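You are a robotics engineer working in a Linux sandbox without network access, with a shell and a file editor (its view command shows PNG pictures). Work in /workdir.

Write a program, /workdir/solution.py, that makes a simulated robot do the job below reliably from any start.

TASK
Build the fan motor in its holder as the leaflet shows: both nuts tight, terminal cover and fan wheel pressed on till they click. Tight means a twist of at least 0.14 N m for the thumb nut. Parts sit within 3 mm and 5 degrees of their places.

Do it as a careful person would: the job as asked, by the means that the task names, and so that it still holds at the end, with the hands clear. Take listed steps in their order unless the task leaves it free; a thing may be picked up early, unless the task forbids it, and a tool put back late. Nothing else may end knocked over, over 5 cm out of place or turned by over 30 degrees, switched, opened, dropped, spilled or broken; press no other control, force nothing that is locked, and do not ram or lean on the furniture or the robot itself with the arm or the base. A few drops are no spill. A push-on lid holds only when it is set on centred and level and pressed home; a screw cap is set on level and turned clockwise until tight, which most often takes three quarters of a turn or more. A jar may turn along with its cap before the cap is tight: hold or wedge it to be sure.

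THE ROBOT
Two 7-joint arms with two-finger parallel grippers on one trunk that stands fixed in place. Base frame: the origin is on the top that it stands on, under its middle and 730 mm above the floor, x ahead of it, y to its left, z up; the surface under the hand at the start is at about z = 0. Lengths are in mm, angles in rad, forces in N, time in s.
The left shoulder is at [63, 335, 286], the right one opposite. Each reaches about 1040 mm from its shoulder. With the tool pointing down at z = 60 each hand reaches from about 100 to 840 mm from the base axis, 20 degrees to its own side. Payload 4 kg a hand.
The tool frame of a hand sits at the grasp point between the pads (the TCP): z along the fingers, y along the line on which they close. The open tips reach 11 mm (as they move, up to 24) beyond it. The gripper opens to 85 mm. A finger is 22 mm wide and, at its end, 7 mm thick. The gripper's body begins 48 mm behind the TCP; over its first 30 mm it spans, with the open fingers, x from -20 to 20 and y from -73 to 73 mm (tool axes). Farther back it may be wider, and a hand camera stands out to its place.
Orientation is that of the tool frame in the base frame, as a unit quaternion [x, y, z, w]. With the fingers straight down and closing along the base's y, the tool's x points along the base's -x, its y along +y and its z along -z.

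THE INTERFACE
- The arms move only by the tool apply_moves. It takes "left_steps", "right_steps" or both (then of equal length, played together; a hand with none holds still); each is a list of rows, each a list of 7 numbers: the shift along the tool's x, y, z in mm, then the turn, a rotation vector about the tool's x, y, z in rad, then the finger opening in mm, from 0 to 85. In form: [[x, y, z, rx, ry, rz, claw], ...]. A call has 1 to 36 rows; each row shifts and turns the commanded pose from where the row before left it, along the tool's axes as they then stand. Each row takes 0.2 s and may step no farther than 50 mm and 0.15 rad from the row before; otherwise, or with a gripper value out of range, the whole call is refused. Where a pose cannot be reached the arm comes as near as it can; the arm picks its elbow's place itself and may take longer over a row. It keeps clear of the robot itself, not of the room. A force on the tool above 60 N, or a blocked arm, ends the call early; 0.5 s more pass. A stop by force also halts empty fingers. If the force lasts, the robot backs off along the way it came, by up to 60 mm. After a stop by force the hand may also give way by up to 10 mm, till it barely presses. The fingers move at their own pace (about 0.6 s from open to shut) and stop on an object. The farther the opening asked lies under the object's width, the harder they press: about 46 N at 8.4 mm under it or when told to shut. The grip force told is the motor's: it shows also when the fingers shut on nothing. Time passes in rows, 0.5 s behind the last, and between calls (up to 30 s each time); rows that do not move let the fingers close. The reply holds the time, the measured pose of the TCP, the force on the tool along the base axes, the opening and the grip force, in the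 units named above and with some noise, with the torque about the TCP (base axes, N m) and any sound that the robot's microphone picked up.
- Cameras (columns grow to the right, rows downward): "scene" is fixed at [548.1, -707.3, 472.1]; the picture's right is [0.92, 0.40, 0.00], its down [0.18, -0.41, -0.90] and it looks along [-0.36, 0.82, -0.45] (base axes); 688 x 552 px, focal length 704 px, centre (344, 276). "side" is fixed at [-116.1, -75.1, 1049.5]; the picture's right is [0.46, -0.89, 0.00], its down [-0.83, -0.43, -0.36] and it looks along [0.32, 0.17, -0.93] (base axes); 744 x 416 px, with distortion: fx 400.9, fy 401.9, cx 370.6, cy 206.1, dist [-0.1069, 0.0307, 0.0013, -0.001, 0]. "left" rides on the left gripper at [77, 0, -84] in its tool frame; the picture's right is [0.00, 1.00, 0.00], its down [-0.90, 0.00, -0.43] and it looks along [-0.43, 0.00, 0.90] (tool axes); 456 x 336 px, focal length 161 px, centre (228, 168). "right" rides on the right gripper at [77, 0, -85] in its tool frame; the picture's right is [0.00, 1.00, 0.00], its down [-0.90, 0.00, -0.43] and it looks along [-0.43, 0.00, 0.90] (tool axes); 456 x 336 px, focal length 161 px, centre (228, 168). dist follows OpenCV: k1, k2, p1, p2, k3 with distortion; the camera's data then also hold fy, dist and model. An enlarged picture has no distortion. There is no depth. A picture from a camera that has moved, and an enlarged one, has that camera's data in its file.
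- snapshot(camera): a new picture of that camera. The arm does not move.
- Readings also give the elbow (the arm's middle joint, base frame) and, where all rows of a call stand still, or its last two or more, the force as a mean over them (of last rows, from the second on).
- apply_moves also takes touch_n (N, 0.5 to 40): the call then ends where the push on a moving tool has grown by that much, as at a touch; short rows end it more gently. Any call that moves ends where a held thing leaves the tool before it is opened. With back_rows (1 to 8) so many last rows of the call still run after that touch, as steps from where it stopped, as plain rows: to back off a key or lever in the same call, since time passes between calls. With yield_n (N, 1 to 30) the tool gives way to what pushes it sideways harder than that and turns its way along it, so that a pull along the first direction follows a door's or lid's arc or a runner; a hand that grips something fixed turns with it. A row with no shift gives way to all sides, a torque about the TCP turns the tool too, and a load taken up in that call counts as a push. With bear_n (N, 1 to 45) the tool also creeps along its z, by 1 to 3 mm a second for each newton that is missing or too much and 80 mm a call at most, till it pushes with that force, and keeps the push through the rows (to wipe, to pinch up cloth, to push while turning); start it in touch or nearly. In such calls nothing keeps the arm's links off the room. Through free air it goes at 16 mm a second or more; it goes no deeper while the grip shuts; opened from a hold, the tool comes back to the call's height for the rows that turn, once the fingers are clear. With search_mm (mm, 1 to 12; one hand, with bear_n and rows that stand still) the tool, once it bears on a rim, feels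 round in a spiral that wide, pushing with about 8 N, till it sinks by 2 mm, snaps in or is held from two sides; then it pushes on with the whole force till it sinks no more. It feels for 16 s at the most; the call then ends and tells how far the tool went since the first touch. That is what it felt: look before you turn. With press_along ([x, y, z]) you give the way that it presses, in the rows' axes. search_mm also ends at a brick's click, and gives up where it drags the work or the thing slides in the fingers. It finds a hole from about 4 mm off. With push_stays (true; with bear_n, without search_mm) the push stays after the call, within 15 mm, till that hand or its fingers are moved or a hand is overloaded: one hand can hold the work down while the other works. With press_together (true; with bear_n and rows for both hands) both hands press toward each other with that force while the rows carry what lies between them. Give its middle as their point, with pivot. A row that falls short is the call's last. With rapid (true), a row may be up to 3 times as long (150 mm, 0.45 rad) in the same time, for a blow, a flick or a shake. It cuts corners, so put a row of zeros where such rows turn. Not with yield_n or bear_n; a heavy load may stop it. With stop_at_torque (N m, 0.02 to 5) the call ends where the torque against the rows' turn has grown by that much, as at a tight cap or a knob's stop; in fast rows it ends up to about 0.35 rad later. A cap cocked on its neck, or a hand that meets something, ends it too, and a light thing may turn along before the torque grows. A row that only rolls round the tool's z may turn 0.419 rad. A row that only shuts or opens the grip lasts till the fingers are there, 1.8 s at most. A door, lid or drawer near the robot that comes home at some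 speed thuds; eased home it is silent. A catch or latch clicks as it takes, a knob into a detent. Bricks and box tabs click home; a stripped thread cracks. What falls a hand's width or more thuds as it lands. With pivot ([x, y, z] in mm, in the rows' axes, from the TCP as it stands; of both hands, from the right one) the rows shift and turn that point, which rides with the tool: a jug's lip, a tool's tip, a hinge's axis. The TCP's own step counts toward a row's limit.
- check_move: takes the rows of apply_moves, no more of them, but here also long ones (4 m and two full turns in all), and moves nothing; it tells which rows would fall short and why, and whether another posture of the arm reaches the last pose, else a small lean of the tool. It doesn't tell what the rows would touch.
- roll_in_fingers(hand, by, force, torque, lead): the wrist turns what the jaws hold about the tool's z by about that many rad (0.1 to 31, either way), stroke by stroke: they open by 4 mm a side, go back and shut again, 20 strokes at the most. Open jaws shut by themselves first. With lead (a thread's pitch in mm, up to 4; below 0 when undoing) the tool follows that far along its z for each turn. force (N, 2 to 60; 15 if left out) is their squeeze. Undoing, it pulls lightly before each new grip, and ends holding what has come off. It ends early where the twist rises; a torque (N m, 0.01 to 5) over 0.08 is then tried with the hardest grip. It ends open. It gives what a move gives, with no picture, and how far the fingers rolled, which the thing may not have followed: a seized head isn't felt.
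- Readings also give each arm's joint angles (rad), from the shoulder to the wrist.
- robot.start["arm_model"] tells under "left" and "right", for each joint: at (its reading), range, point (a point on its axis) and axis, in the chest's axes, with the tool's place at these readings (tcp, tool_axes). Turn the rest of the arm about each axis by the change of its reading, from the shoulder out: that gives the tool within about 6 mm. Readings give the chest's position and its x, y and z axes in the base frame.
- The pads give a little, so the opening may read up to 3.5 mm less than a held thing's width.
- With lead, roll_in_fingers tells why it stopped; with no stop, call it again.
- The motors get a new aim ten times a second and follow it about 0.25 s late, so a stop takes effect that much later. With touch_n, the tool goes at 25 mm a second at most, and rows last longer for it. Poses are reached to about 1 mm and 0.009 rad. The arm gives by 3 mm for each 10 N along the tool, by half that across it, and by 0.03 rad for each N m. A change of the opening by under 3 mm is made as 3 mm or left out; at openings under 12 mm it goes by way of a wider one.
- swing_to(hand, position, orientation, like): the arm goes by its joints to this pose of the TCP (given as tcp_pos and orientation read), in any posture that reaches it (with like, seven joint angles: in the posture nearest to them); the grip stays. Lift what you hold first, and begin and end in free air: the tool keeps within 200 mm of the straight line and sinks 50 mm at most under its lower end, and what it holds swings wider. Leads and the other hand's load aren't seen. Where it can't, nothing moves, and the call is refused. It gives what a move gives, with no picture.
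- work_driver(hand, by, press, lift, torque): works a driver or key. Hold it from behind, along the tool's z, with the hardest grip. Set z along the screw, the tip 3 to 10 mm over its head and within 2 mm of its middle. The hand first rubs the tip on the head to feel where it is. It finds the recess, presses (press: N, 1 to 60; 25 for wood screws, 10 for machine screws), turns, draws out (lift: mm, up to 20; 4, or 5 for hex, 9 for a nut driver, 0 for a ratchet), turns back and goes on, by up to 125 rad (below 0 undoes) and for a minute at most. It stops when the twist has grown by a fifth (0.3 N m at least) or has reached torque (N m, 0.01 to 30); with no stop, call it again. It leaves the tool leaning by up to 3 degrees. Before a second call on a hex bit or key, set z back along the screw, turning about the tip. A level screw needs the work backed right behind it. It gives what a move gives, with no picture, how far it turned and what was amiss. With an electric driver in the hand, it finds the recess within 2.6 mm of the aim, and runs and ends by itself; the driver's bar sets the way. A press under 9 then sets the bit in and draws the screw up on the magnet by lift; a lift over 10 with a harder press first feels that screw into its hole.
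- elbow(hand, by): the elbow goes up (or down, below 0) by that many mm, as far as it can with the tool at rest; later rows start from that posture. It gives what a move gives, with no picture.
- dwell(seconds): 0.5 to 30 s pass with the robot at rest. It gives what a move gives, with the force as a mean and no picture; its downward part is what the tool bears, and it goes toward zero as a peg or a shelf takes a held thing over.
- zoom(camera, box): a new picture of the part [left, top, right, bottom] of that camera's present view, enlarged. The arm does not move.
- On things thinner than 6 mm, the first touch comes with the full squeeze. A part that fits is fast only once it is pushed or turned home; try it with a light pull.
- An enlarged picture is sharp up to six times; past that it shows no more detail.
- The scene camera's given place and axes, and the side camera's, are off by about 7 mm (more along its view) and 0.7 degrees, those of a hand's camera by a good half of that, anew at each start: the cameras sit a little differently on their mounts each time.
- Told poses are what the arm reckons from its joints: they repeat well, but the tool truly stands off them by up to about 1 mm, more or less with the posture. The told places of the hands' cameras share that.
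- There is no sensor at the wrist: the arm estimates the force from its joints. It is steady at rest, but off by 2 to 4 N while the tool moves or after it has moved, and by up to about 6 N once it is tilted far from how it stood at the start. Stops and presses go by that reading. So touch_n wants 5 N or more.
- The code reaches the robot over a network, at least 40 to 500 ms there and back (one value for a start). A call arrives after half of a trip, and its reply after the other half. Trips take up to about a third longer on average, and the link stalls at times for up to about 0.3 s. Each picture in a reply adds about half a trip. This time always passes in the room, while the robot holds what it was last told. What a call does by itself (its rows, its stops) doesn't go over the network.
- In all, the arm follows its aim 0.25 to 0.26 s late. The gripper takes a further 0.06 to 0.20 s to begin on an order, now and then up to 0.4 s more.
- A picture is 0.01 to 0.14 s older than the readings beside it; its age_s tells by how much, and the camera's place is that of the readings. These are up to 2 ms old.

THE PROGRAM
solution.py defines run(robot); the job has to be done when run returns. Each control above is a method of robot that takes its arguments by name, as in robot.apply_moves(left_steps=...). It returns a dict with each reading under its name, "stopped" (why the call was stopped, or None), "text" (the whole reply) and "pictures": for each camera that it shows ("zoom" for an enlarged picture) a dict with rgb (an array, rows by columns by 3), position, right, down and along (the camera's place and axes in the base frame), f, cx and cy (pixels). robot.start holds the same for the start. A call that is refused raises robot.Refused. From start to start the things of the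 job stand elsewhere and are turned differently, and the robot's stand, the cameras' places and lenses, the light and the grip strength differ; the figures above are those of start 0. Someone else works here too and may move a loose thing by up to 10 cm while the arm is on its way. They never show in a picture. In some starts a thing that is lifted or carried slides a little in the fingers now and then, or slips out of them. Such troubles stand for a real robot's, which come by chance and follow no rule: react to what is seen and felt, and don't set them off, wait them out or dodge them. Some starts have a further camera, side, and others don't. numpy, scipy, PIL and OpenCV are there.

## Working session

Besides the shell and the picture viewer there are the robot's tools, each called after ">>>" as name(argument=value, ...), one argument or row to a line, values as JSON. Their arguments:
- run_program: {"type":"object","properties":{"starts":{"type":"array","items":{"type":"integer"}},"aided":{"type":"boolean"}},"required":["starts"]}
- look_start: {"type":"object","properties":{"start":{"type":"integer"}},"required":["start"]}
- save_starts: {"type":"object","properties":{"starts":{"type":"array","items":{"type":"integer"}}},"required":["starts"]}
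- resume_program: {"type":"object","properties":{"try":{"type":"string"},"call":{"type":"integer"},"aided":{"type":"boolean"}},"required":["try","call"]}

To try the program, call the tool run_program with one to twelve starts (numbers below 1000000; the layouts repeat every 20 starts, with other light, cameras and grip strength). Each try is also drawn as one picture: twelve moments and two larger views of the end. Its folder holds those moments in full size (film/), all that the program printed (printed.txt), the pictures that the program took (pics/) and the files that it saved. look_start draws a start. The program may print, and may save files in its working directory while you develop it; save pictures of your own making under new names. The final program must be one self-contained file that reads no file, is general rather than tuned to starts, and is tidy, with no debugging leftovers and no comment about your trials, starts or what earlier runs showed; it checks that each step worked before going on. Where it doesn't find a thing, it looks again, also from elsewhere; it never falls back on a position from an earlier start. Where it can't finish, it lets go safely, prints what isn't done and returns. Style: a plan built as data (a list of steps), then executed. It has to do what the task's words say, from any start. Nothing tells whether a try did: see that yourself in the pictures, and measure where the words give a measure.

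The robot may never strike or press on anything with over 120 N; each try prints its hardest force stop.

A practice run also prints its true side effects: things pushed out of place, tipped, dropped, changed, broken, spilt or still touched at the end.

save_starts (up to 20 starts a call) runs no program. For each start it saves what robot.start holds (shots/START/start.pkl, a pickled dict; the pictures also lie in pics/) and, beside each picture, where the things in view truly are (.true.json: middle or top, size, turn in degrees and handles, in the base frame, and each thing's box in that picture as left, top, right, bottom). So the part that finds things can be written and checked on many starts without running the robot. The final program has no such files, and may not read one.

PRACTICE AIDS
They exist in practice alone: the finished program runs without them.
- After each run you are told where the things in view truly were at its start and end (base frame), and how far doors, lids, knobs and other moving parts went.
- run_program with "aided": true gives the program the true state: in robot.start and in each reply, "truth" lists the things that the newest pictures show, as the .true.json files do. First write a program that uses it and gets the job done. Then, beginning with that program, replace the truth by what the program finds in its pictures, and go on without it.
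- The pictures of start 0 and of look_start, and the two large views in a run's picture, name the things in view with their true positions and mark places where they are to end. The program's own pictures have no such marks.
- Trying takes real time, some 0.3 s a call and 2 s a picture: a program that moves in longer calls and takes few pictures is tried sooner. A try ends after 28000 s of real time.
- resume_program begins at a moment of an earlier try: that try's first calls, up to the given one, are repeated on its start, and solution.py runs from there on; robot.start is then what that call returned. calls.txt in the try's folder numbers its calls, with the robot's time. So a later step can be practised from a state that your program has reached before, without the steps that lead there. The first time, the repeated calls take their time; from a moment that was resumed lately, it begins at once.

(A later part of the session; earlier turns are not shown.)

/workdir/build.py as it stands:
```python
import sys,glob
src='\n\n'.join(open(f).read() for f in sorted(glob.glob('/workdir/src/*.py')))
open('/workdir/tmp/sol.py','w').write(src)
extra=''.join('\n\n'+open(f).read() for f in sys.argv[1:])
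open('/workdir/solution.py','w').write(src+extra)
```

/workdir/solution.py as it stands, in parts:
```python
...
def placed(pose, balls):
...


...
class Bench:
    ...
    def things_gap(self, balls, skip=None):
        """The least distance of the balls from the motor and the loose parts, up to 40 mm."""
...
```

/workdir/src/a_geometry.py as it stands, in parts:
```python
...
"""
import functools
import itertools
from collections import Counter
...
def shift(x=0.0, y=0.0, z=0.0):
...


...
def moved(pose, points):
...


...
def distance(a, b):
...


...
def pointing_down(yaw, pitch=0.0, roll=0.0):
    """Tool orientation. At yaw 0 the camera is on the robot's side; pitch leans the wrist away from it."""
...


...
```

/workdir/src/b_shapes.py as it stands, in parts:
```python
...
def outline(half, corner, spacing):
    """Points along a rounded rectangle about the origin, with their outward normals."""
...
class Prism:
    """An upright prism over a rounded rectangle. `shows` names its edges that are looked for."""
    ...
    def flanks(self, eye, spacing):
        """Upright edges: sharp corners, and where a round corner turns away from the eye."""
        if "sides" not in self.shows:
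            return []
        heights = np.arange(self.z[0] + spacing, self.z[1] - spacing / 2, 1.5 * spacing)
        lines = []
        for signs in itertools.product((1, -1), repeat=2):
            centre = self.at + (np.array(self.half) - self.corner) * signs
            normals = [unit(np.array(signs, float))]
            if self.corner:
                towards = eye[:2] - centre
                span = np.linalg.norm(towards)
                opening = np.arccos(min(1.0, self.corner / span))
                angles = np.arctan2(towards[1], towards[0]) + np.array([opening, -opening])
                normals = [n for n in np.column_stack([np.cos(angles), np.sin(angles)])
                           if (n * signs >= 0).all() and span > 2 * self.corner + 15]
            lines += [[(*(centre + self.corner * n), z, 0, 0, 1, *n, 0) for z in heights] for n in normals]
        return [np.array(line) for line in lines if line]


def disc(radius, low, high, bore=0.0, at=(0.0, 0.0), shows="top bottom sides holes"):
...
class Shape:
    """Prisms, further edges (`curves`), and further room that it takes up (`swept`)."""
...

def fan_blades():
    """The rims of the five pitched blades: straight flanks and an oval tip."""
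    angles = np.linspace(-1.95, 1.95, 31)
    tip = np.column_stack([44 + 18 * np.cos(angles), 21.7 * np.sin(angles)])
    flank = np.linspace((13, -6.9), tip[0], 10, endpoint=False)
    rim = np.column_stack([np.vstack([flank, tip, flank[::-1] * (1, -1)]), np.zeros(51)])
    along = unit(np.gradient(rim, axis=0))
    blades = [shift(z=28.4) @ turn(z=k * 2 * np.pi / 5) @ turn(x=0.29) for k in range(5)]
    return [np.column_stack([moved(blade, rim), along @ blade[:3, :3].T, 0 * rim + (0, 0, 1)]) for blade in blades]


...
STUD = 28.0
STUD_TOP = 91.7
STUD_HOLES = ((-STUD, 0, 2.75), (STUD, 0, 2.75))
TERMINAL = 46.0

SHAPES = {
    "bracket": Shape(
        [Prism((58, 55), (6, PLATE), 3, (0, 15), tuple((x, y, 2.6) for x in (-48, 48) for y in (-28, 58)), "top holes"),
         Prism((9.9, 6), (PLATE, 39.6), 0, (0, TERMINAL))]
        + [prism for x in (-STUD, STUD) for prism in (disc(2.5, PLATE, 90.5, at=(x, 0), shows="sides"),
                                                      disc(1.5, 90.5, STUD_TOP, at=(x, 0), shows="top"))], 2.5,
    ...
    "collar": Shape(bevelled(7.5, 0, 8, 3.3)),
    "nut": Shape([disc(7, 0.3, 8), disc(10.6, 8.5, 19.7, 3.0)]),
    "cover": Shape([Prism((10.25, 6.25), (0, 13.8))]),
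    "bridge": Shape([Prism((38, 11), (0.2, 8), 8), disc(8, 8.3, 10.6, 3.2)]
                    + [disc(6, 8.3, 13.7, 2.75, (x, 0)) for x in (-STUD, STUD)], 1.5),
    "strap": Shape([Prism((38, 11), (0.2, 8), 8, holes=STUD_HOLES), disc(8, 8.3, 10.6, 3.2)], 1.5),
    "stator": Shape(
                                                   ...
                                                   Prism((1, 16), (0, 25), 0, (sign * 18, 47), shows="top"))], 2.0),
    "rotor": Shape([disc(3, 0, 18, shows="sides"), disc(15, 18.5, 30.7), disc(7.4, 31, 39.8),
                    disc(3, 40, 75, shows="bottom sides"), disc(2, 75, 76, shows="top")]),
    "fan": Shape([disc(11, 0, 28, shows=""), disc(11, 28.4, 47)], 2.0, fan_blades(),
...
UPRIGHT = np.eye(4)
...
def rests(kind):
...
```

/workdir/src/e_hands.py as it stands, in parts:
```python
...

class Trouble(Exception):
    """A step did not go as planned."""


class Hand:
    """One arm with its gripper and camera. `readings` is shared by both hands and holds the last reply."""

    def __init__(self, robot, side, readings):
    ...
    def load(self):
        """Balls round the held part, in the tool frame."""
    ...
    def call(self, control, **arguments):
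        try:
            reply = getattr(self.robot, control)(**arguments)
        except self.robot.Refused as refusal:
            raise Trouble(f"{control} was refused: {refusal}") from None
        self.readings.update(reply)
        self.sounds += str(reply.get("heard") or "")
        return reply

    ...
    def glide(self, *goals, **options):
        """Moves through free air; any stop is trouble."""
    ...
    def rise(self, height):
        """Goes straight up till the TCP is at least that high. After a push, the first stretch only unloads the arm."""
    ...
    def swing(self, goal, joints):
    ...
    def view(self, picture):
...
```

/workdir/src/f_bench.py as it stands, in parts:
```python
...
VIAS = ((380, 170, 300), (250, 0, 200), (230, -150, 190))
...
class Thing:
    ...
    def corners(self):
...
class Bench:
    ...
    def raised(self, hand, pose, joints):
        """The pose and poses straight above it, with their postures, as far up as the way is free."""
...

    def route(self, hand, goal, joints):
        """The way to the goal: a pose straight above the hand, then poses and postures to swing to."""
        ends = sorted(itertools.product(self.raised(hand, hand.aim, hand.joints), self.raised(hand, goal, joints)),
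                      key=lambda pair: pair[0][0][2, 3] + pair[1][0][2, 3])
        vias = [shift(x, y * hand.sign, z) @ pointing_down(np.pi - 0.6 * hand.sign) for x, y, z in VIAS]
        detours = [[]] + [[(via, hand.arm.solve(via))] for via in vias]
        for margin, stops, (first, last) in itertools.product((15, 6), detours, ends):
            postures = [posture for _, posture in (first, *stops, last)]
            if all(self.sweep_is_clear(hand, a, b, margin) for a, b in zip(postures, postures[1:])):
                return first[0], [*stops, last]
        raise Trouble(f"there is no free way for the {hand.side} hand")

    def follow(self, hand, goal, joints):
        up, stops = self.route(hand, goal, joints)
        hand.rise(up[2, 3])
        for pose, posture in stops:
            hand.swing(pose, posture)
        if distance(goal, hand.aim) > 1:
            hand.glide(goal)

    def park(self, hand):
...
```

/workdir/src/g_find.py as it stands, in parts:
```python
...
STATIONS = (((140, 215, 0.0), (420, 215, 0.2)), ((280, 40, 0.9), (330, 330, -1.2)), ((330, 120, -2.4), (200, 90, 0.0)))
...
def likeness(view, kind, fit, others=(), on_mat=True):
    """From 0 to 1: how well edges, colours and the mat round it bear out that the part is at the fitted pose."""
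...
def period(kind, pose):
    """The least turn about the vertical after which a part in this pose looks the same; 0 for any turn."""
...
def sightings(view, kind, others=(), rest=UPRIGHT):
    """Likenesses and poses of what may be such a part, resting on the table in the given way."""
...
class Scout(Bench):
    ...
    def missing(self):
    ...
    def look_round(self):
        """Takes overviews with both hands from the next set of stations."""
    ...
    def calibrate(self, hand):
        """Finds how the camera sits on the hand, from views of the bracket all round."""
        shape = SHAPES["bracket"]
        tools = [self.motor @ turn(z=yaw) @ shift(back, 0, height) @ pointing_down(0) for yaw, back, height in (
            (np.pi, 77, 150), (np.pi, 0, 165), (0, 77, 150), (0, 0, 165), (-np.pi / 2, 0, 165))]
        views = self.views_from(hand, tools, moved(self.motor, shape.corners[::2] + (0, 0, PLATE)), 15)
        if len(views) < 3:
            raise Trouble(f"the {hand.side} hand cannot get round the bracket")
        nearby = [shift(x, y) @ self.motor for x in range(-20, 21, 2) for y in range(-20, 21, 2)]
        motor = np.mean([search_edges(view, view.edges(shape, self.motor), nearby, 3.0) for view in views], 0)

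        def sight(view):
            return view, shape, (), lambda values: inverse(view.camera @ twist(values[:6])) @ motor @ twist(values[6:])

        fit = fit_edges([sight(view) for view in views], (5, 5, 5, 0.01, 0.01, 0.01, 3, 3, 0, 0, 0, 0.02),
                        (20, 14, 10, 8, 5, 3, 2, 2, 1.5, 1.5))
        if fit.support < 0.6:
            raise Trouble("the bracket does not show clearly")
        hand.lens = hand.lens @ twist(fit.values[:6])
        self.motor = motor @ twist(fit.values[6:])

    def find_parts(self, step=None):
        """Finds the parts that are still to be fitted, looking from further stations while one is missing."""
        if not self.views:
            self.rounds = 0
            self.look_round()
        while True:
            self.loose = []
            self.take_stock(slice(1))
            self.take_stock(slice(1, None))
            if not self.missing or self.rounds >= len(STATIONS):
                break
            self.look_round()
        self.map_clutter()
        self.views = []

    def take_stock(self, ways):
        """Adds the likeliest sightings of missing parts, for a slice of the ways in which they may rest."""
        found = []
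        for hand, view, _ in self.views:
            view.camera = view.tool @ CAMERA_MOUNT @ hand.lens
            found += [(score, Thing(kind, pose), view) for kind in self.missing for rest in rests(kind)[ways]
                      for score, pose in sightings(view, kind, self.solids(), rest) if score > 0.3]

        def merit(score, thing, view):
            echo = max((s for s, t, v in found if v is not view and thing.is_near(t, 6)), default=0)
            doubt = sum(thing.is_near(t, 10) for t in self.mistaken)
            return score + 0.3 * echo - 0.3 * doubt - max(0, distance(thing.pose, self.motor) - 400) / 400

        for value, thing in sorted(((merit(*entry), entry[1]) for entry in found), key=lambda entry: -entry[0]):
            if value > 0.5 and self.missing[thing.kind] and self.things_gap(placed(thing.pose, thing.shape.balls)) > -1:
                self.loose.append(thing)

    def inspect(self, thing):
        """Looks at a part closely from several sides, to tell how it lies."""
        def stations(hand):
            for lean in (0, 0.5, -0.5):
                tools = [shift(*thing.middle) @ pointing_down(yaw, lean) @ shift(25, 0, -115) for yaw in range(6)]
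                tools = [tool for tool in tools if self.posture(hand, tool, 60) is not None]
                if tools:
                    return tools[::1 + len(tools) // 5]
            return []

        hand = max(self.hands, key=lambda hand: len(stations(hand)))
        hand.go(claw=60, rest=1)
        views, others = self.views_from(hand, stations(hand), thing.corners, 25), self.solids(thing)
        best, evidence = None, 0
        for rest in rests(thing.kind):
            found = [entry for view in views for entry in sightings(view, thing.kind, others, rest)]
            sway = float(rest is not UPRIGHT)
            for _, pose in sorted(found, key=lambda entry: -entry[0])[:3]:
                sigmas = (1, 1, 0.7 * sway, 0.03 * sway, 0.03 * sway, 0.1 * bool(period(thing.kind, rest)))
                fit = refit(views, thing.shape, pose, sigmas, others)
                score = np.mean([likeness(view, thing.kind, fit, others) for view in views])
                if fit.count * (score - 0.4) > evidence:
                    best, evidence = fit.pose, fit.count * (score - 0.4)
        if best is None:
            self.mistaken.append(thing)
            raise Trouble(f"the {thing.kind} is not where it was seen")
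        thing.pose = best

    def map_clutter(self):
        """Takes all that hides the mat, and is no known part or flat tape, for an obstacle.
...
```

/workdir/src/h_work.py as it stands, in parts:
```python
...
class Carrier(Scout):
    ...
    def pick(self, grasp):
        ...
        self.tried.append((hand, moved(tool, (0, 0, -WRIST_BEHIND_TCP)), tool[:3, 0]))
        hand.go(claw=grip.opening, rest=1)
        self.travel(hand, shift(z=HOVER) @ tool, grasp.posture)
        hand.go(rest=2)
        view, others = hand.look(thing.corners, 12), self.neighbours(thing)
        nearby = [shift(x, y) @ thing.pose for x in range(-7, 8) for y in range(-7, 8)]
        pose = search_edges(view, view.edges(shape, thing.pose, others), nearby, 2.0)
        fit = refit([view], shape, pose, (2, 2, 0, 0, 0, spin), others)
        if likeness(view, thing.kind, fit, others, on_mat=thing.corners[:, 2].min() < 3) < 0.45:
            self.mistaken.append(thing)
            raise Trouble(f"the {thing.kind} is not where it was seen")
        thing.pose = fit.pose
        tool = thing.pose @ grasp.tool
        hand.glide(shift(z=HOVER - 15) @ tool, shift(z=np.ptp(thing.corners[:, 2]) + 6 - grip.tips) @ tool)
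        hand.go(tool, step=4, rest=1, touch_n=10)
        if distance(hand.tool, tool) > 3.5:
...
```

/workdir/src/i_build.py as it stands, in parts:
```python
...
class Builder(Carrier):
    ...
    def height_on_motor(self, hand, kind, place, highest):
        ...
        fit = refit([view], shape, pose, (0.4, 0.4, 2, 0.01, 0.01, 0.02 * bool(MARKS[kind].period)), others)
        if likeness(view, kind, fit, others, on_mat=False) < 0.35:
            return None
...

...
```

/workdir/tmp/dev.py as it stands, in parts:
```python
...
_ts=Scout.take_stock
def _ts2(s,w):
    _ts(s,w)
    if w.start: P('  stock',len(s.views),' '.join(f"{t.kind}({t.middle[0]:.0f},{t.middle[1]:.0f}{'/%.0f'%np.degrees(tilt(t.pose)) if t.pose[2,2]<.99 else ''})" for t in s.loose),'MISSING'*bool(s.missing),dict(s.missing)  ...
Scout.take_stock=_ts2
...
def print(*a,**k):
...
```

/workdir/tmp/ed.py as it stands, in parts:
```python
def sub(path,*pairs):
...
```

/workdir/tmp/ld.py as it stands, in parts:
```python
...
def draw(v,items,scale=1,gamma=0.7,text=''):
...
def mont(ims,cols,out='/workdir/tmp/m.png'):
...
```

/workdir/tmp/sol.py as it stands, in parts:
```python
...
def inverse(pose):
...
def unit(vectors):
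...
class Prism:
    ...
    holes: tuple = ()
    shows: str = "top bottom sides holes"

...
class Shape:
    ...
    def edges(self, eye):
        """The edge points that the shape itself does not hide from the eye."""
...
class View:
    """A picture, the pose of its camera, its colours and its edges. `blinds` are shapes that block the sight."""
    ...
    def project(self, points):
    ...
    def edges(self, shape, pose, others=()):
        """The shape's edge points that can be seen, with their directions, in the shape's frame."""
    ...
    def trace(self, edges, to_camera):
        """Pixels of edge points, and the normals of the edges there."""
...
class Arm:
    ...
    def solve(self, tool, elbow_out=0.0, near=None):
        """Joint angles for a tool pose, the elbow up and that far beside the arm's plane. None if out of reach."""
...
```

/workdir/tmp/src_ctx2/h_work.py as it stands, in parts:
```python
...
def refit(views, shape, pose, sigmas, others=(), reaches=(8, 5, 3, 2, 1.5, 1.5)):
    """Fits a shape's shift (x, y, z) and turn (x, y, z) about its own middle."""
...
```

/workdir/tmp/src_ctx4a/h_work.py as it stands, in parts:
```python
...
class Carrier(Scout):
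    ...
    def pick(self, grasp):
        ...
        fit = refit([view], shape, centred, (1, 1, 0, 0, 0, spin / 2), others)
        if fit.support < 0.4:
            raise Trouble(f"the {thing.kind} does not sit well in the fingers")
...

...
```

```bash
cd /workdir && cp -r src tmp/src_ctx5a && cat tmp/ed.py && python - <<'E'
import sys; sys.path.insert(0,'tmp')
from ed import sub
sub('src/b_shapes.py',
("                span = np.linalg.norm(towards)\n                opening = np.arccos(min(1.0, self.corner / span))\n",
 "                span = np.linalg.norm(towards)\n                opening = np.arccos(self.corner / max(span, self.corner))\n"),
('''def fan_blades():''','''def hollow(half, corner, z, x=0.0):
    """The rim of an opening in a part's underside."""
    points, normals = outline(half, corner, 1.2)
    ones = np.ones((len(points), 1))
    return np.hstack([points + (x, 0), z * ones, normals[:, ::-1] * (-1, 1), 0 * ones, -normals, -ones])


def fan_blades():'''),
('''STUD_HOLES = ((-STUD, 0, 2.75), (STUD, 0, 2.75))
''','''STUD_HOLES = ((-STUD, 0, 2.75), (STUD, 0, 2.75))
BAR_HOLES = [hollow((3, 3), 3, 0.2, x) for x in (-STUD, 0, STUD)]
'''),
('''disc(10.6, 8.5, 19.7, 3.0)]),''','''disc(10.6, 8.5, 19.7, 3.0)], curves=[hollow((3, 3), 3, 0.3)]),'''),
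('''Shape([Prism((10.25, 6.25), (0, 13.8))]),''','''Shape([Prism((10.25, 6.25), (0, 13.8))], curves=[hollow((8.2, 4.2), 0, 0)]),'''),
('''for x in (-STUD, STUD)], 1.5),''','''for x in (-STUD, STUD)], 1.5, BAR_HOLES),'''),
('''disc(8, 8.3, 10.6, 3.2)], 1.5),''','''disc(8, 8.3, 10.6, 3.2)], 1.5, BAR_HOLES),'''),
)
sub('src/g_find.py',
("if fit.support < 0.6:","if fit.support < 0.4:"),
('''            sway = float(rest is not UPRIGHT)
            for _, pose in sorted(found, key=lambda entry: -entry[0])[:3]:
                sigmas = (1, 1, 0.7 * sway, 0.03 * sway, 0.03 * sway, 0.1 * bool(period(thing.kind, rest)))
                fit = refit(views, thing.shape, pose, sigmas, others)
                score = np.mean([likeness(view, thing.kind, fit, others) for view in views])
                if fit.count * (score - 0.4) > evidence:
                    best, evidence = fit.pose, fit.count * (score - 0.4)
''','''            spin = 0.1 * bool(period(thing.kind, rest))
            for _, pose in sorted(found, key=lambda entry: -entry[0])[:3]:
                fit = refit(views, thing.shape, pose, (1, 1, 0.7, 0.03, 0.03, spin), others)
                score = np.mean([likeness(view, thing.kind, fit, others) for view in views])
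                if fit.count * (score - 0.4) > evidence:
                    best, evidence = fit.pose, fit.count * (score - 0.4)
                    if rest is UPRIGHT:
                        best = refit(views, thing.shape, pose, (1, 1, 0, 0, 0, spin), others).pose
'''))
sub('src/h_work.py',
("        if likeness(view, thing.kind, fit, others, on_mat=thing.corners[:, 2].min() < 3) < 0.45:",
 "        if fit.support < 0.7 and likeness(view, thing.kind, fit, others, on_mat=thing.corners[:, 2].min() < 3) < 0.45:"))
sub('src/e_hands.py',
('''class Trouble(Exception):
    """A step did not go as planned."""
''','''class Trouble(Exception):
    """A step did not go as planned."""


class Refusal(Trouble):
    """The robot has refused a call, and nothing has moved."""
'''),
("raise Trouble(f\"{control} was refused","raise Refusal(f\"{control} was refused"))
sub('src/f_bench.py',
('''    def route(self, hand, goal, joints):
        """The way to the goal: a pose straight above the hand, then poses and postures to swing to."""
        ends = sorted(itertools.product(self.raised(hand, hand.aim, hand.joints), self.raised(hand, goal, joints)),
                      key=lambda pair: pair[0][0][2, 3] + pair[1][0][2, 3])
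        vias = [shift(x, y * hand.sign, z) @ pointing_down(np.pi - 0.6 * hand.sign) for x, y, z in VIAS]
        detours = [[]] + [[(via, hand.arm.solve(via))] for via in vias]
        for margin, stops, (first, last) in itertools.product((15, 6), detours, ends):
''','''    def route(self, hand, goal, joints, rung):
        """The way to the goal: a pose straight above the hand, then poses and postures to swing to.

        A higher rung makes the swings begin and end higher up, and at last forces a detour.
        """
        ladders = self.raised(hand, hand.aim, hand.joints), self.raised(hand, goal, joints)
        ends = sorted(itertools.product(*(ladder[min(rung, len(ladder) - 1):] for ladder in ladders)),
                      key=lambda pair: pair[0][0][2, 3] + pair[1][0][2, 3])
        vias = [shift(x, y * hand.sign, z) @ pointing_down(np.pi - 0.6 * hand.sign) for x, y, z in VIAS]
        detours = [[]] * (rung < 3) + [[(via, hand.arm.solve(via))] for via in vias]
        for margin, stops, (first, last) in itertools.product((15, 6), detours, ends):
'''),
('''        up, stops = self.route(hand, goal, joints)
        hand.rise(up[2, 3])
        for pose, posture in stops:
            hand.swing(pose, posture)
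        if distance(goal, hand.aim) > 1:
            hand.glide(goal)
''','''        for rung in (0, 2, 3):
            up, stops = self.route(hand, goal, joints, rung)
            hand.rise(up[2, 3])
            with contextlib.suppress(Refusal):
                for pose, posture in stops:
                    hand.swing(pose, posture)
                if distance(goal, hand.aim) > 1:
                    hand.glide(goal)
                return
        raise Trouble(f"the {hand.side} arm refuses every way")
'''))
sub('src/a_geometry.py',("import functools\n","import contextlib\nimport functools\n"))
E
python build.py
cat > tmp/insp.py <<'E'
# offline replay of inspect on recorded views: insp.py RUN kind a b x y
import sys; sys.path.insert(0,'/workdir/tmp')
from ld import *
def insp(run,kind,a,b,verbose=True):
    run='/workdir/runs/'+run; d,out=load(run); S=pickle.load(open(run+'/states.pkl','rb'))
    views=[view(o,S['lens'][o['side']=='right']) for o in out if a<o['call']<=b and o['side'] in('left','right')]
    shape=SHAPES[kind]; res={}
    for k,rest in enumerate(rests(kind)):
        found=[e for v in views for e in sightings(v,kind,(),rest)]
        spin=0.1*bool(period(kind,rest))
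        for _,pose in sorted(found,key=lambda e:-e[0])[:3]:
            fit=refit(views,shape,pose,(1,1,.7,.03,.03,spin)); score=np.mean([likeness(v,kind,fit) for v in views])
            ev=fit.count*(score-.4)
            if k not in res or ev>res[k][0]: res[k]=(ev,fit.support,score,fit.pose)
    if verbose: print(run[-10:],kind,a,{k:(round(r[0]),round(r[1],2),round(float(r[2]),2)) for k,r in res.items()})
    return views,res
if __name__=='__main__':
    for x in sys.argv[1:]:
        r,k,a,b=x.split(':'); insp(r,k,int(a),int(b))
E
python tmp/insp.py 018_start4:cover:118:129 018_start4:cover:145:155 018_start4:cover:170:180 018_start2:nut:81:92 018_start2:nut:108:119 018_start6:nut:183:197 018_start6:bridge:81:91 018_start2:rotor:136:147
```

```text
def sub(path,*pairs):
    path='/workdir/'+path; s=open(path).read()
    for a,b in pairs:
        assert s.count(a)==1,(path,a,s.count(a))
        s=s.replace(a,b)
    open(path,'w').write(s)
018_start4 cover 118 {0: (89, 0.73, 0.7), 1: (29, 0.52, 0.49), 2: (-73, 0.3, 0.21), 3: (46, 0.53, 0.51)}
018_start4 cover 145 {0: (69, 0.64, 0.62), 1: (164, 0.87, 0.85), 2: (-45, 0.37, 0.27), 3: (26, 0.48, 0.46)}
018_start4 cover 170 {0: (96, 0.73, 0.71), 1: (37, 0.54, 0.51), 2: (-43, 0.38, 0.28), 3: (167, 0.8, 0.78)}
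018_start2 nut 81 {0: (-38, 0.39, 0.29), 1: (144, 0.73, 0.71), 2: (-38, 0.42, 0.31), 3: (-28, 0.42, 0.35)}
018_start2 nut 108 {0: (-52, 0.4, 0.26), 1: (-64, 0.38, 0.26), 2: (-21, 0.43, 0.35), 3: (214, 0.83, 0.81)}
018_start6 nut 183 {0: (197, 0.86, 0.81), 1: (-78, 0.35, 0.28), 2: (-74, 0.34, 0.27), 3: (-121, 0.34, 0.23)}
018_start6 bridge 81 {0: (-333, 0.32, 0.12), 1: (170, 0.9, 0.59), 2: (-176, 0.32, 0.15)}
018_start2 rotor 136 {0: (-118, 0.32, 0.2), 1: (-33, 0.53, 0.36), 2: (-74, 0.36, 0.27)}
```

```bash
cd /workdir && python - <<'E'
import sys; sys.path.insert(0,'tmp')
from insp import *
views,res=insp('018_start2','rotor',136,147)
ims=[cv2.resize(draw(v,[(SHAPES['rotor'],res[1][3])],2,0.6),(608,448),interpolation=cv2.INTER_AREA) for v in views]
for v in views:
    f=refit([v],SHAPES['rotor'],res[1][3],(.01,.01,0,0,0,0)); print(f.support,f.count,likeness(v,'rotor',f))
mont(ims[:4],2)
E
```

```text
018_start2 rotor 136 {0: (-118, 0.32, 0.2), 1: (-33, 0.53, 0.36), 2: (-74, 0.36, 0.27)}
0.5281201807403509 254 0.328253018829603
0.5390995974366569 225 0.3810958070498492
0.5074799015343171 265 0.34592775049665675
```

View /workdir/tmp/m.png

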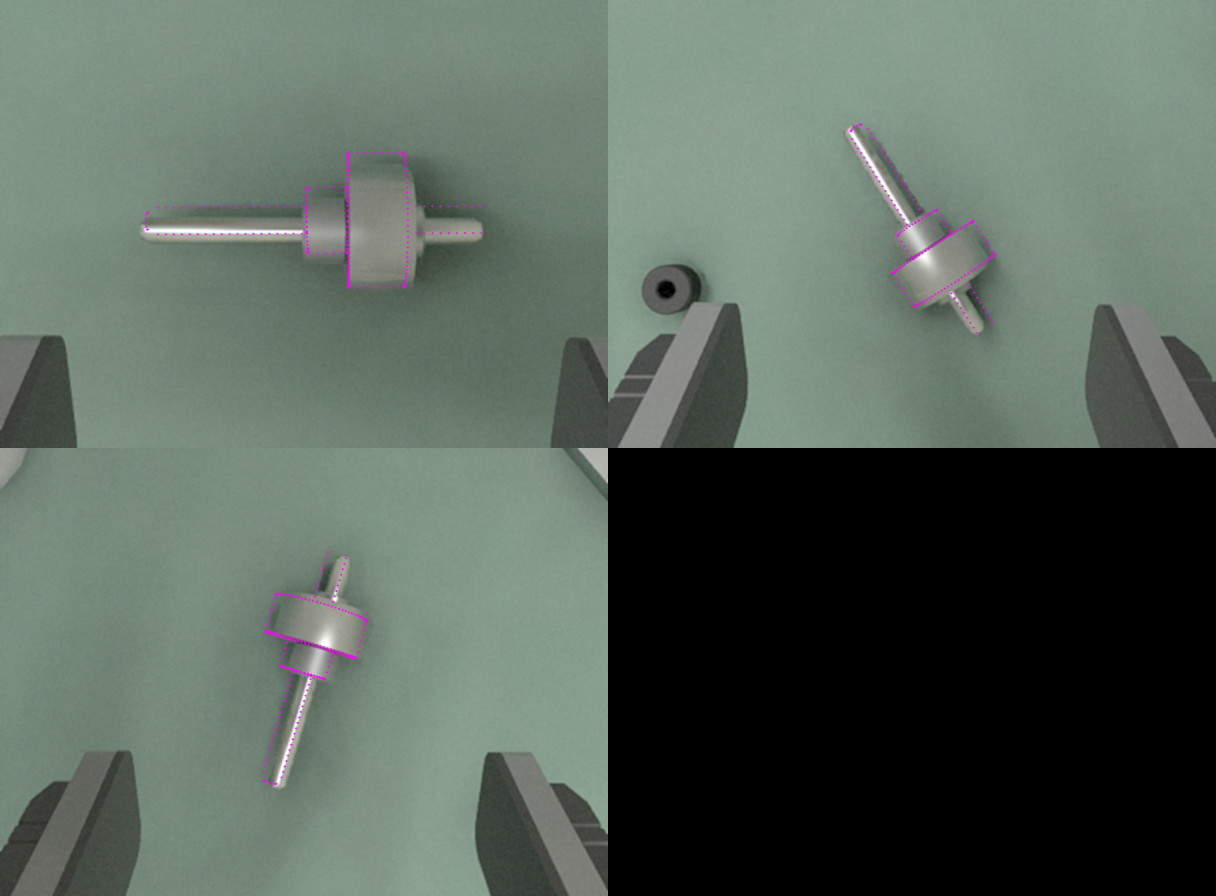

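```bash
cd /workdir && python - <<'E'
import sys; sys.path.insert(0,'tmp')
from insp import *
views,res=insp('018_start2','rotor',136,147)
shape=Shape([disc(3, 0, 16, shows="sides"), disc(6,16,18.4,shows="bottom sides"), disc(15, 18.5, 30.7), disc(7.4, 31, 39.8), disc(3, 40, 75, shows="bottom sides"), disc(2, 75, 76, shows="top")])
pose=res[1][3]
def merit(view,edges,poses,blur,c):
    both = np.vstack([edges[:, :3], edges[:, :3] + 0.2 * edges[:, 3:6]])
    to_camera = inverse(view.camera) @ np.array(poses)
    pixels, ahead = np.split(view.pixels(both @ to_camera[:, :3, :3].swapaxes(1, 2) + to_camera[:, None, :3, 3]), 2, 1)
    contrast = view.contrast(pixels, unit(ahead - pixels)[..., ::-1] * (-1, 1), blur)
    return (contrast / (contrast + c)).mean(1)
side=unit(np.cross(pose[:3,2],(0,0,1)))
offs=np.arange(-5,5.1,.5)
poses=[shift(*(side*o))@pose for o in offs]
print(offs)
for blur in (1.2,2,3):
  for c in (.15,.05):
    print(blur,c,np.round(100*np.mean([merit(v,v.edges(shape,pose),poses,blur,c) for v in views],0)).astype(int))
for o in (-2.5,2.5):
    f=refit(views,shape,shift(*(side*o))@pose,(1,1,.7,.03,.03,.1)); print(o,f.support,f.values,moved(f.pose,shape.middle))
    f=refit(views,shape,shift(*(side*o))@pose,(1,1,.7,.03,.03,.1),reaches=(3,2,2,1.5,1.5)); print(o,f.support,f.values,moved(f.pose,shape.middle))
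print(moved(pose,shape.middle))
E
```

```text
018_start2 rotor 136 {0: (-118, 0.32, 0.2), 1: (-33, 0.53, 0.36), 2: (-74, 0.36, 0.27)}
[-5.  -4.5 -4.  -3.5 -3.  -2.5 -2.  -1.5 -1.  -0.5  0.   0.5  1.   1.5  2.   2.5  3.   3.5  4.   4.5  5. ]
1.2 0.15 [41 41 40 41 43 46 47 45 45 46 46 45 46 44 42 40 39 38 35 32 32]
1.2 0.05 [60 60 58 59 63 66 67 64 65 66 66 66 66 64 61 59 57 55 53 49 49]
2 0.15 [44 45 45 46 48 51 51 49 49 51 50 49 51 50 48 45 43 41 38 35 34]
2 0.05 [64 64 64 65 68 70 71 69 69 71 71 70 71 69 67 65 62 59 57 53 52]
3 0.15 [48 48 50 51 53 54 54 53 51 53 52 52 54 54 52 50 48 45 43 40 37]
3 0.05 [67 68 69 71 73 74 73 73 72 74 74 73 75 74 72 70 68 65 62 59 56]
-2.5 0.5357712558025698 [-0.24  0.06  0.04  0.01  0.   -0.01] [221.37 281.57  15.09]
-2.5 0.5364402484260201 [-0.23  0.06  0.04  0.01  0.   -0.01] [221.38 281.57  15.1 ]
2.5 0.49694211247428605 [ 1.48  0.1   0.06  0.01  0.   -0.01] [218.09 281.58  15.11]
2.5 0.3852396725849757 [-0.03  0.07  0.    0.01  0.   -0.01] [216.57 281.55  15.06]
[219.11 281.49  15.05]
```

```bash
cd /workdir && python - <<'E'
import sys; sys.path.insert(0,'tmp')
from insp import *
views,res=insp('018_start2','rotor',136,147)
pose=res[1][3]; side=unit(np.cross(pose[:3,2],(0,0,1)))
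pose=refit(views,SHAPES['rotor'],shift(*(side*-2.5))@pose,(1,1,.7,.03,.03,.1)).pose
ax=pose[:3,2]; up=np.cross(side,ax); up*=np.sign(up[2])
ims=[]
for v in views:
    zs=np.arange(-4,80,1/7); ys=np.arange(-20,20,1/7)
    for h in (0,15):
        P=pose[:3,3]+zs[None,:,None]*ax+ys[:,None,None]*side+h*up
        u=v.project(P.reshape(-1,3)).reshape(len(ys),len(zs),2).astype(np.float32)
        im=cv2.remap(v.rgb[:,:,::-1].copy(),u,None,cv2.INTER_CUBIC); im=np.clip((im.astype(float)-25)*2,0,255).astype(np.uint8)
        for z in range(0,80,2): x=int((z+4)*7); cv2.line(im,(x,0),(x,14 if z%10==0 else 6),(0,255,255),1)
        for y in range(-18,20,3): k=int((y+20)*7); cv2.line(im,(0,k),(14 if y%15==0 else 6,k),(0,255,255),1)
        ims.append(im)
mont(ims,2)
E
```

```text
018_start2 rotor 136 {0: (-118, 0.32, 0.2), 1: (-33, 0.53, 0.36), 2: (-74, 0.36, 0.27)}
```

View /workdir/tmp/m.png

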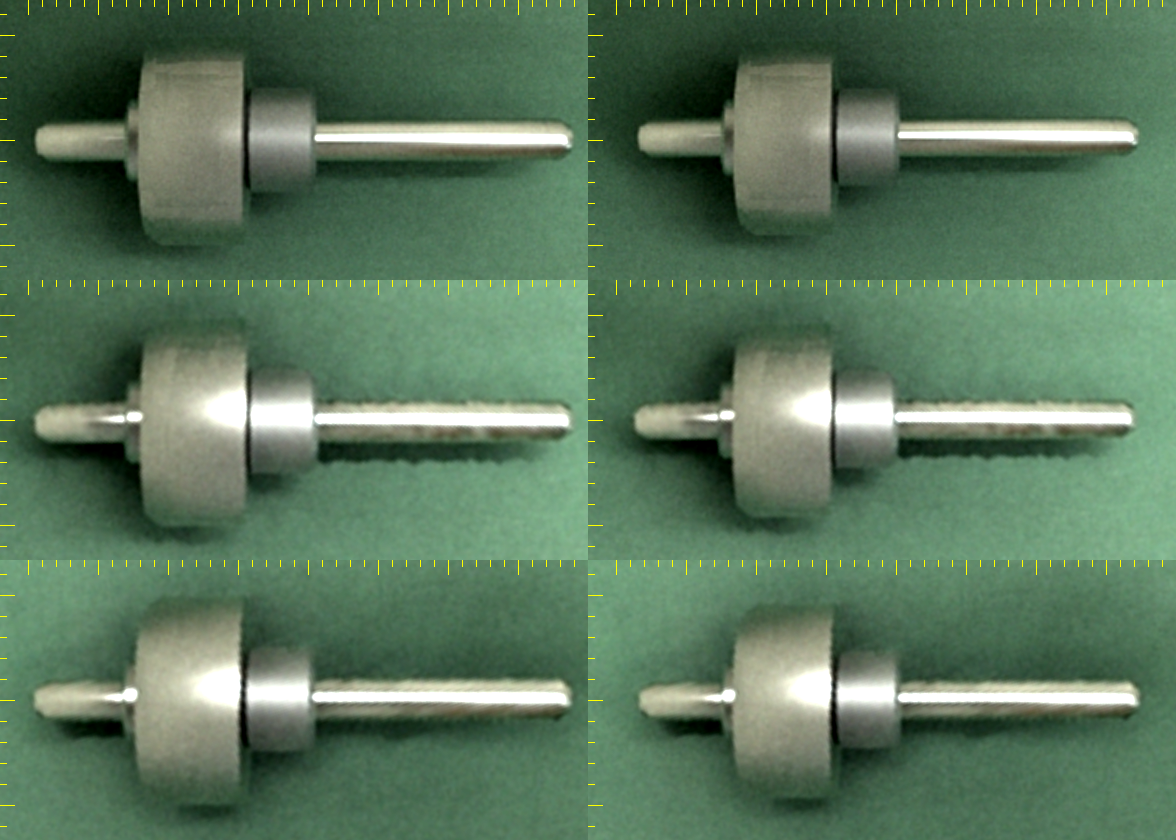

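```bash
cd /workdir && cat > tmp/t1.py <<'E'
import sys; sys.path.insert(0,'tmp')
from insp import *
import sol
old=SHAPES['rotor']
new=Shape([disc(2.8, 0.5, 13, shows="bottom sides"), disc(5.5,13.2,16,shows="bottom"), disc(15, 16.3, 29.8), disc(7.4, 30.3, 39.8), disc(2.8, 40, 75, shows="bottom sides"), disc(2, 75, 76, shows="top")])
for name,shape in (('old',old),('new',new)):
    SHAPES['rotor']=shape
    views,res=insp('018_start2','rotor',136,147); print(moved(res[1][3],shape.middle))
    for run in ('017_start20','017_start21','017_start22','017_start23','017_start24','018_start2'):
        S=pickle.load(open(f'runs/{run}/states.pkl','rb')); d,out=load('runs/'+run); line=[]
        for f in S['fits']:
            if f['kind']=='rotor' and f['who'] in('pick','watch_held','height_on_motor'):
                o=[o for o in out if o['call']==f['call']][0]; v=view(o); v.camera=f['camera']; v.blinds=[(v.blinds[0][0],f['tool'])]
                g=refit([v],shape,f['pose'],(1,1,2*(f['who']=='height_on_motor'),0,0,0),[(SHAPES[k],p) for k,p in f['others']])
                line.append('%s %.2f %s'%(f['who'][:4],g.support,g.values[:3].round(1)))
        print('  ',name,run,' | '.join(line[:4]))
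E
python tmp/t1.py
```

```text
018_start2 rotor 136 {0: (-118, 0.32, 0.2), 1: (-33, 0.53, 0.36), 2: (-74, 0.36, 0.27)}
[219.11 281.49  15.05]
   old 017_start20 pick 0.88 [-0.  0.  0.] | pick 0.72 [ 0.  -0.3  0. ] | watc 0.75 [-0.3 -0.   0. ] | heig 0.93 [ 0.   0.  -0.1]
   old 017_start21 pick 0.93 [-0.  0.  0.] | pick 0.77 [-0.  0.  0.] | watc 0.83 [-0.  0.  0.] | heig 0.97 [ 0.  -0.  -0.2]
   old 017_start22 pick 0.82 [0. 0. 0.] | pick 0.81 [0.2 0.1 0. ] | heig 0.37 [0.1 0.4 0.4] | heig 0.33 [-0.2  0.7  0.8]
   old 017_start23 pick 0.91 [-0. -0.  0.] | pick 0.78 [ 0.3 -0.3  0. ] | watc 0.78 [0.1 0.  0. ] | heig 0.94 [-0.   0.1  0.3]
   old 017_start24 pick 0.89 [ 0. -0.  0.] | pick 0.85 [ 0.2 -0.2  0. ] | heig 0.32 [0.3 0.5 1.3] | heig 0.29 [-0.   0.7  1.1]
   old 018_start2 pick 0.94 [-0.  0.  0.] | pick 0.57 [-1.3 -0.   0. ]
018_start2 rotor 136 {0: (-110, 0.34, 0.21), 1: (87, 0.63, 0.5), 2: (-81, 0.44, 0.28)}
[221.27 280.63  15.04]
   new 017_start20 pick 0.80 [-0.2  0.   0. ] | pick 0.63 [-0.4 -0.5  0. ] | watc 0.62 [-0.3  0.5  0. ] | heig 0.87 [0.  0.  0.8]
   new 017_start21 pick 0.92 [ 0. -0.  0.] | pick 0.82 [-0.  0.  0.] | watc 0.85 [-0.  0.  0.] | heig 0.97 [ 0.  -0.   0.6]
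   new 017_start22 pick 0.77 [-0.1  0.2  0. ] | pick 0.60 [-0.   0.4  0. ] | heig 0.32 [0.  0.2 0.9] | heig 0.34 [0.  0.2 1.2]
   new 017_start23 pick 0.83 [-0.2 -0.1  0. ] | pick 0.63 [-0.2 -0.5  0. ] | watc 0.66 [ 0.3 -0.4  0. ] | heig 0.89 [-0.   0.1  0.9]
   new 017_start24 pick 0.83 [-0.1 -0.2  0. ] | pick 0.65 [-0.  -0.5  0. ] | heig 0.18 [-0.   0.3 -0.1] | heig 0.33 [0.2 0.4 1.4]
   new 018_start2 pick 0.80 [0.7 0.  0. ] | pick 0.71 [0.3 0.1 0. ]
```

```bash
cd /workdir && sed -i 's/^new=Shape.*/new=Shape([disc(3, 0.5, 13, shows="bottom sides"), disc(5.5,13.2,16,shows="bottom"), disc(15, 16.5, 30.6), disc(7.4, 31, 39.8), disc(3, 40, 75, shows="bottom sides"), disc(2, 75, 76, shows="top")])/; s/(.old.,old),(.new.,new)/("new",new),/' tmp/t1.py && python tmp/t1.py; python - <<'E'
import re,glob,collections
D=collections.defaultdict(list)
for f in sorted(glob.glob('/workdir/runs/017_*/trace.txt')):
    L=open(f).read().split('\n')
    for i,l in enumerate(L):
        m=re.match(r'\s+fit height_on_motor (\w+)',l)
        if m: D[m[1]].append(L[i+1].split()[-1]+'/'+L[i+2].split()[-1][:4])
for k,v in D.items(): print(k,' '.join(v))
E
```

```text
018_start2 rotor 136 {0: (-117, 0.33, 0.2), 1: (5, 0.61, 0.41), 2: (-77, 0.46, 0.28)}
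[219.15 280.85  15.13]
   new 017_start20 pick 0.81 [0. 0. 0.] | pick 0.66 [ 0.1 -0.5  0. ] | watc 0.63 [-0.3 -0.1  0. ] | heig 0.93 [-0.  0. -0.]
   new 017_start21 pick 0.93 [ 0. -0.  0.] | pick 0.78 [-0.  0.  0.] | watc 0.83 [0. 0. 0.] | heig 0.98 [ 0.  -0.  -0.1]
   new 017_start22 pick 0.77 [0. 0. 0.] | pick 0.71 [0.3 0.1 0. ] | heig 0.36 [0.1 0.4 0.5] | heig 0.34 [-0.2  0.6  0.8]
   new 017_start23 pick 0.85 [-0. -0.  0.] | pick 0.69 [ 0.3 -0.3  0. ] | watc 0.68 [0.5 0.2 0. ] | heig 0.94 [0.  0.1 0.3]
   new 017_start24 pick 0.82 [-0. -0.  0.] | pick 0.72 [ 0.2 -0.2  0. ] | heig 0.30 [0.3 0.4 1.1] | heig 0.33 [0.  0.5 0.9]
   new 018_start2 pick 0.82 [-0. -0.  0.] | pick 0.69 [0.8 0.  0. ]
bush 0.53/-0.0 0.6/0.09 0.51/-0.0 0.49/0.87 0.56/-0.2 0.65/-2.4 0.92/-1.0 0.91/-0.2 0.59/0.15 0.63/0.45 0.88/-1.9
bridge 0.89/-1.7 0.83/-0.8 0.86/-0.4 0.88/-0.7 0.83/-0.7
stator 0.94/-1.1 0.87/-1.8 0.96/-0.7 0.94/-0.8 0.93/-1.3
rotor 0.85/0.58 0.95/1.51 0.3/None 0.29/None 0.28/None 0.28/None 0.85/-0.3 0.25/None 0.29/None 0.27/None 0.3/None
spacer 0.73/-1.0 0.82/-0.0 0.87/-0.1 0.85/-0.5 0.85/-0.1 0.8/0.1
collar 0.85/-0.0 0.73/1.24 0.91/0.18
strap 0.92/-0.2 0.9/0.11 0.93/-0.0
nut 0.66/-0.7 0.62/4.73 0.64/-0.8 0.61/-0.6 0.56/4.69 0.66/-0.0 0.64/-0.4 0.64/4.31 0.59/-0.7 0.54/0.23 0.58/4.82 0.56/0.75 0.65/-0.3 0.63/4.76 0.67/0.07 0.68/-0.9 0.73/4.14 0.68/-0.6
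cover 0.79/-0.8 0.71/0.33 0.86/-0.2
fan 0.82/0.36
```

```bash
cd /workdir && python - <<'E'
import sys; sys.path.insert(0,'tmp')
from ed import sub
sub('src/b_shapes.py',
('''Shape([disc(3, 0, 18, shows="sides"), disc(15, 18.5, 30.7), disc(7.4, 31, 39.8),
                    disc(3, 40, 75, shows="bottom sides"), disc(2, 75, 76, shows="top")]),''',
'''Shape([disc(2.9, 0.5, 13, shows="bottom sides"), disc(5.5, 13.2, 16, shows="bottom"), disc(15, 16.5, 30.5),
                    disc(7.4, 31, 39.8), disc(2.9, 40, 75, shows="bottom sides"), disc(2, 75, 76, shows="top")]),'''))
E
python build.py
cat > tmp/surv.py <<'E'
# offline: sightings of a kind in the survey views of a run, per round.  surv.py RUN kind [first call]
import sys; sys.path.insert(0,'/workdir/tmp')
from ld import *
def overviews(run,first=0):
    d,out=load(run); S=pickle.load(open(run+'/states.pkl','rb'))
    tiles=[o for o in out if o['tag']=='survey' and o['call']>=first]
    for k in range(0,len(tiles)-5,6):
        vs=[view(o,S['lens'][o['side']=='right']) for o in tiles[k:k+6]]; v=vs[0]
        rgb=np.vstack([np.hstack([x.rgb for x in vs[r:r+3]]) for r in (0,3)])
        w=View(dict(tiles[k]['pic'],rgb=rgb),v.camera,v.mat,v.blinds); w.tool=v.tool
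        yield tiles[k]['call'],w
if __name__=='__main__':
    run,kind=sys.argv[1:3]; n=0
    for call,v in overviews('/workdir/runs/'+run,int(sys.argv[3])):
        f=[(s,k,p) for k,r in enumerate(rests(kind)) for s,p in sightings(v,kind,(),r)]; f.sort(key=lambda x:-x[0])
        print(call,' '.join('%.2f/%d(%.0f,%.0f)'%(s,k,*moved(p,SHAPES[kind].middle)[:2]) for s,k,p in f[:5])); n+=1
        if n>=int((sys.argv+[4])[4]): break
E
for a in "017_start22 rotor 100" "017_start24 rotor 100" "018_start2 rotor 147" "017_start25 bush 66" "018_start6 bridge 122"; do echo $a; python tmp/surv.py $a; done; grep -h "rotor\|bush" runs/017_start2[245]/*.txt | grep -i "end\|true" | cut -c1-200 | head
```

```text
017_start22 rotor 100
171 0.48/1(398,197) 0.45/2(396,197) 0.32/2(416,17) 0.27/0(543,318) 0.27/2(561,332)
179 0.64/1(398,196) 0.43/2(395,197) 0.37/0(387,202) 0.30/1(617,583) 0.30/2(618,595)
188 0.47/1(396,198) 0.29/2(283,-375) 0.28/2(402,199) 0.26/1(268,-355) 0.26/0(272,-361)
196 0.39/1(396,194) 0.34/2(393,198) 0.28/1(413,4) 0.28/1(403,110) 0.27/2(572,-59)
017_start24 rotor 100
173 0.56/1(414,233) 0.37/2(416,236) 0.33/2(559,264) 0.29/0(536,256) 0.24/0(355,349)
181 0.52/1(414,233) 0.35/2(414,237) 0.30/1(610,440) 0.29/2(614,642) 0.27/0(410,245)
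190 0.27/1(413,240) 0.26/2(414,237) 0.26/1(543,243) 0.25/0(270,-316) 0.25/1(260,-322)
198 0.28/0(412,147) 0.25/2(656,-196) 0.25/1(402,155) 0.24/2(401,161) 0.22/2(411,46)
018_start2 rotor 147
150 0.37/1(219,280) 0.33/2(220,281) 0.28/0(219,293) 0.24/2(302,380) 0.24/0(357,304)
158 0.29/2(612,598) 0.28/1(614,581) 0.26/0(334,357) 0.26/2(319,364) 0.22/0(301,380)
167 0.29/2(281,-377) 0.29/2(558,305) 0.27/1(549,306) 0.26/2(437,-195) 0.24/0(203,-299)
175 0.26/2(656,-247) 0.23/2(730,-247) 0.23/1(669,-230) 0.23/1(740,-230) 0.22/1(447,217)
017_start25 bush 66
78 0.75/0(156,-94) 0.74/0(158,-47) 0.64/1(156,-93) 0.55/1(158,-47) 0.47/1(311,241)
86 0.57/1(332,197) 0.41/1(313,242) 0.40/1(631,-341) 0.37/1(451,298) 0.35/1(508,611)
95 0.85/0(154,-92) 0.81/0(156,-46) 0.51/1(156,-46) 0.50/1(154,-93) 0.49/0(515,-234)
103 0.40/1(462,-311) 0.38/1(492,-311) 0.37/1(315,-311) 0.37/1(433,-311) 0.36/1(407,-311)
018_start6 bridge 122
125 0.34/2(429,-143) 0.31/0(423,-139) 0.30/1(347,-441) 0.30/2(170,209) 0.26/2(150,153)
133 0.60/1(421,-140) 0.38/1(593,138) 0.36/2(422,-142) 0.33/2(599,138) 0.30/0(600,137)
142 0.27/2(152,152) 0.22/0(356,-444) 0.22/0(348,-415) 0.19/0(149,149) 0.19/0(169,211)
150 0.39/1(593,150) 0.34/1(614,194) 0.33/2(598,155) 0.31/2(618,199) 0.30/0(600,148)
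```

```bash
cd /workdir && python - <<'E'
import sys; sys.path.insert(0,'tmp')
from ed import sub
sub('src/g_find.py',
('''            if not self.missing or self.rounds >= len(STATIONS):
                break
            self.look_round()
        self.map_clutter()
''','''            if not self.missing or self.rounds >= len(STATIONS):
                break
            self.look_round()
        self.take_stock(slice(None), least=0.35)
        self.map_clutter()
'''),
('''    def take_stock(self, ways):''','''    def take_stock(self, ways, least=0.5):'''),
('''            if value > 0.5 and self.missing[thing.kind] and self.things_gap(placed(thing.pose, thing.shape.balls)) > -1:
                self.loose.append(thing)
''','''            balls = np.vstack([placed(thing.pose, thing.shape.balls), (*thing.middle, 8)])
            if value > least and self.missing[thing.kind] and self.things_gap(balls) > -4:
                self.loose.append(thing)
'''),
('''                if fit.count * (score - 0.4) > evidence:
                    best, evidence = fit.pose, fit.count * (score - 0.4)
''','''                if fit.count * (score - 0.33) > evidence:
                    best, evidence = fit.pose, fit.count * (score - 0.33)
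'''))
sub('src/i_build.py',("on_mat=False) < 0.35:","on_mat=False) < 0.4:"))
sub('tmp/dev.py',('''def _ts2(s,w):
    _ts(s,w)
    if w.start: P(''','''def _ts2(s,w,**k):
    m=bool(s.missing); _ts(s,w,**k)
    if w.start or (k and m): P('''))
E
python build.py tmp/rec.py tmp/dev.py && grep -n "STOP_AFTER=\|RESUME=" solution.py && python -c "import solution" && rm -f trace.txt; free -m; ps aux | grep -c python; du -sh runs; df -h . | tail -1
```

```text
1826:STOP_AFTER=99; RESUME=None
               total        used        free      shared  buff/cache   available
Mem:            3984         351        3441          13         416        3633
Swap:              0           0           0
2
995M	runs
/dev/vda        252G  2.5G   79G   4% /
```

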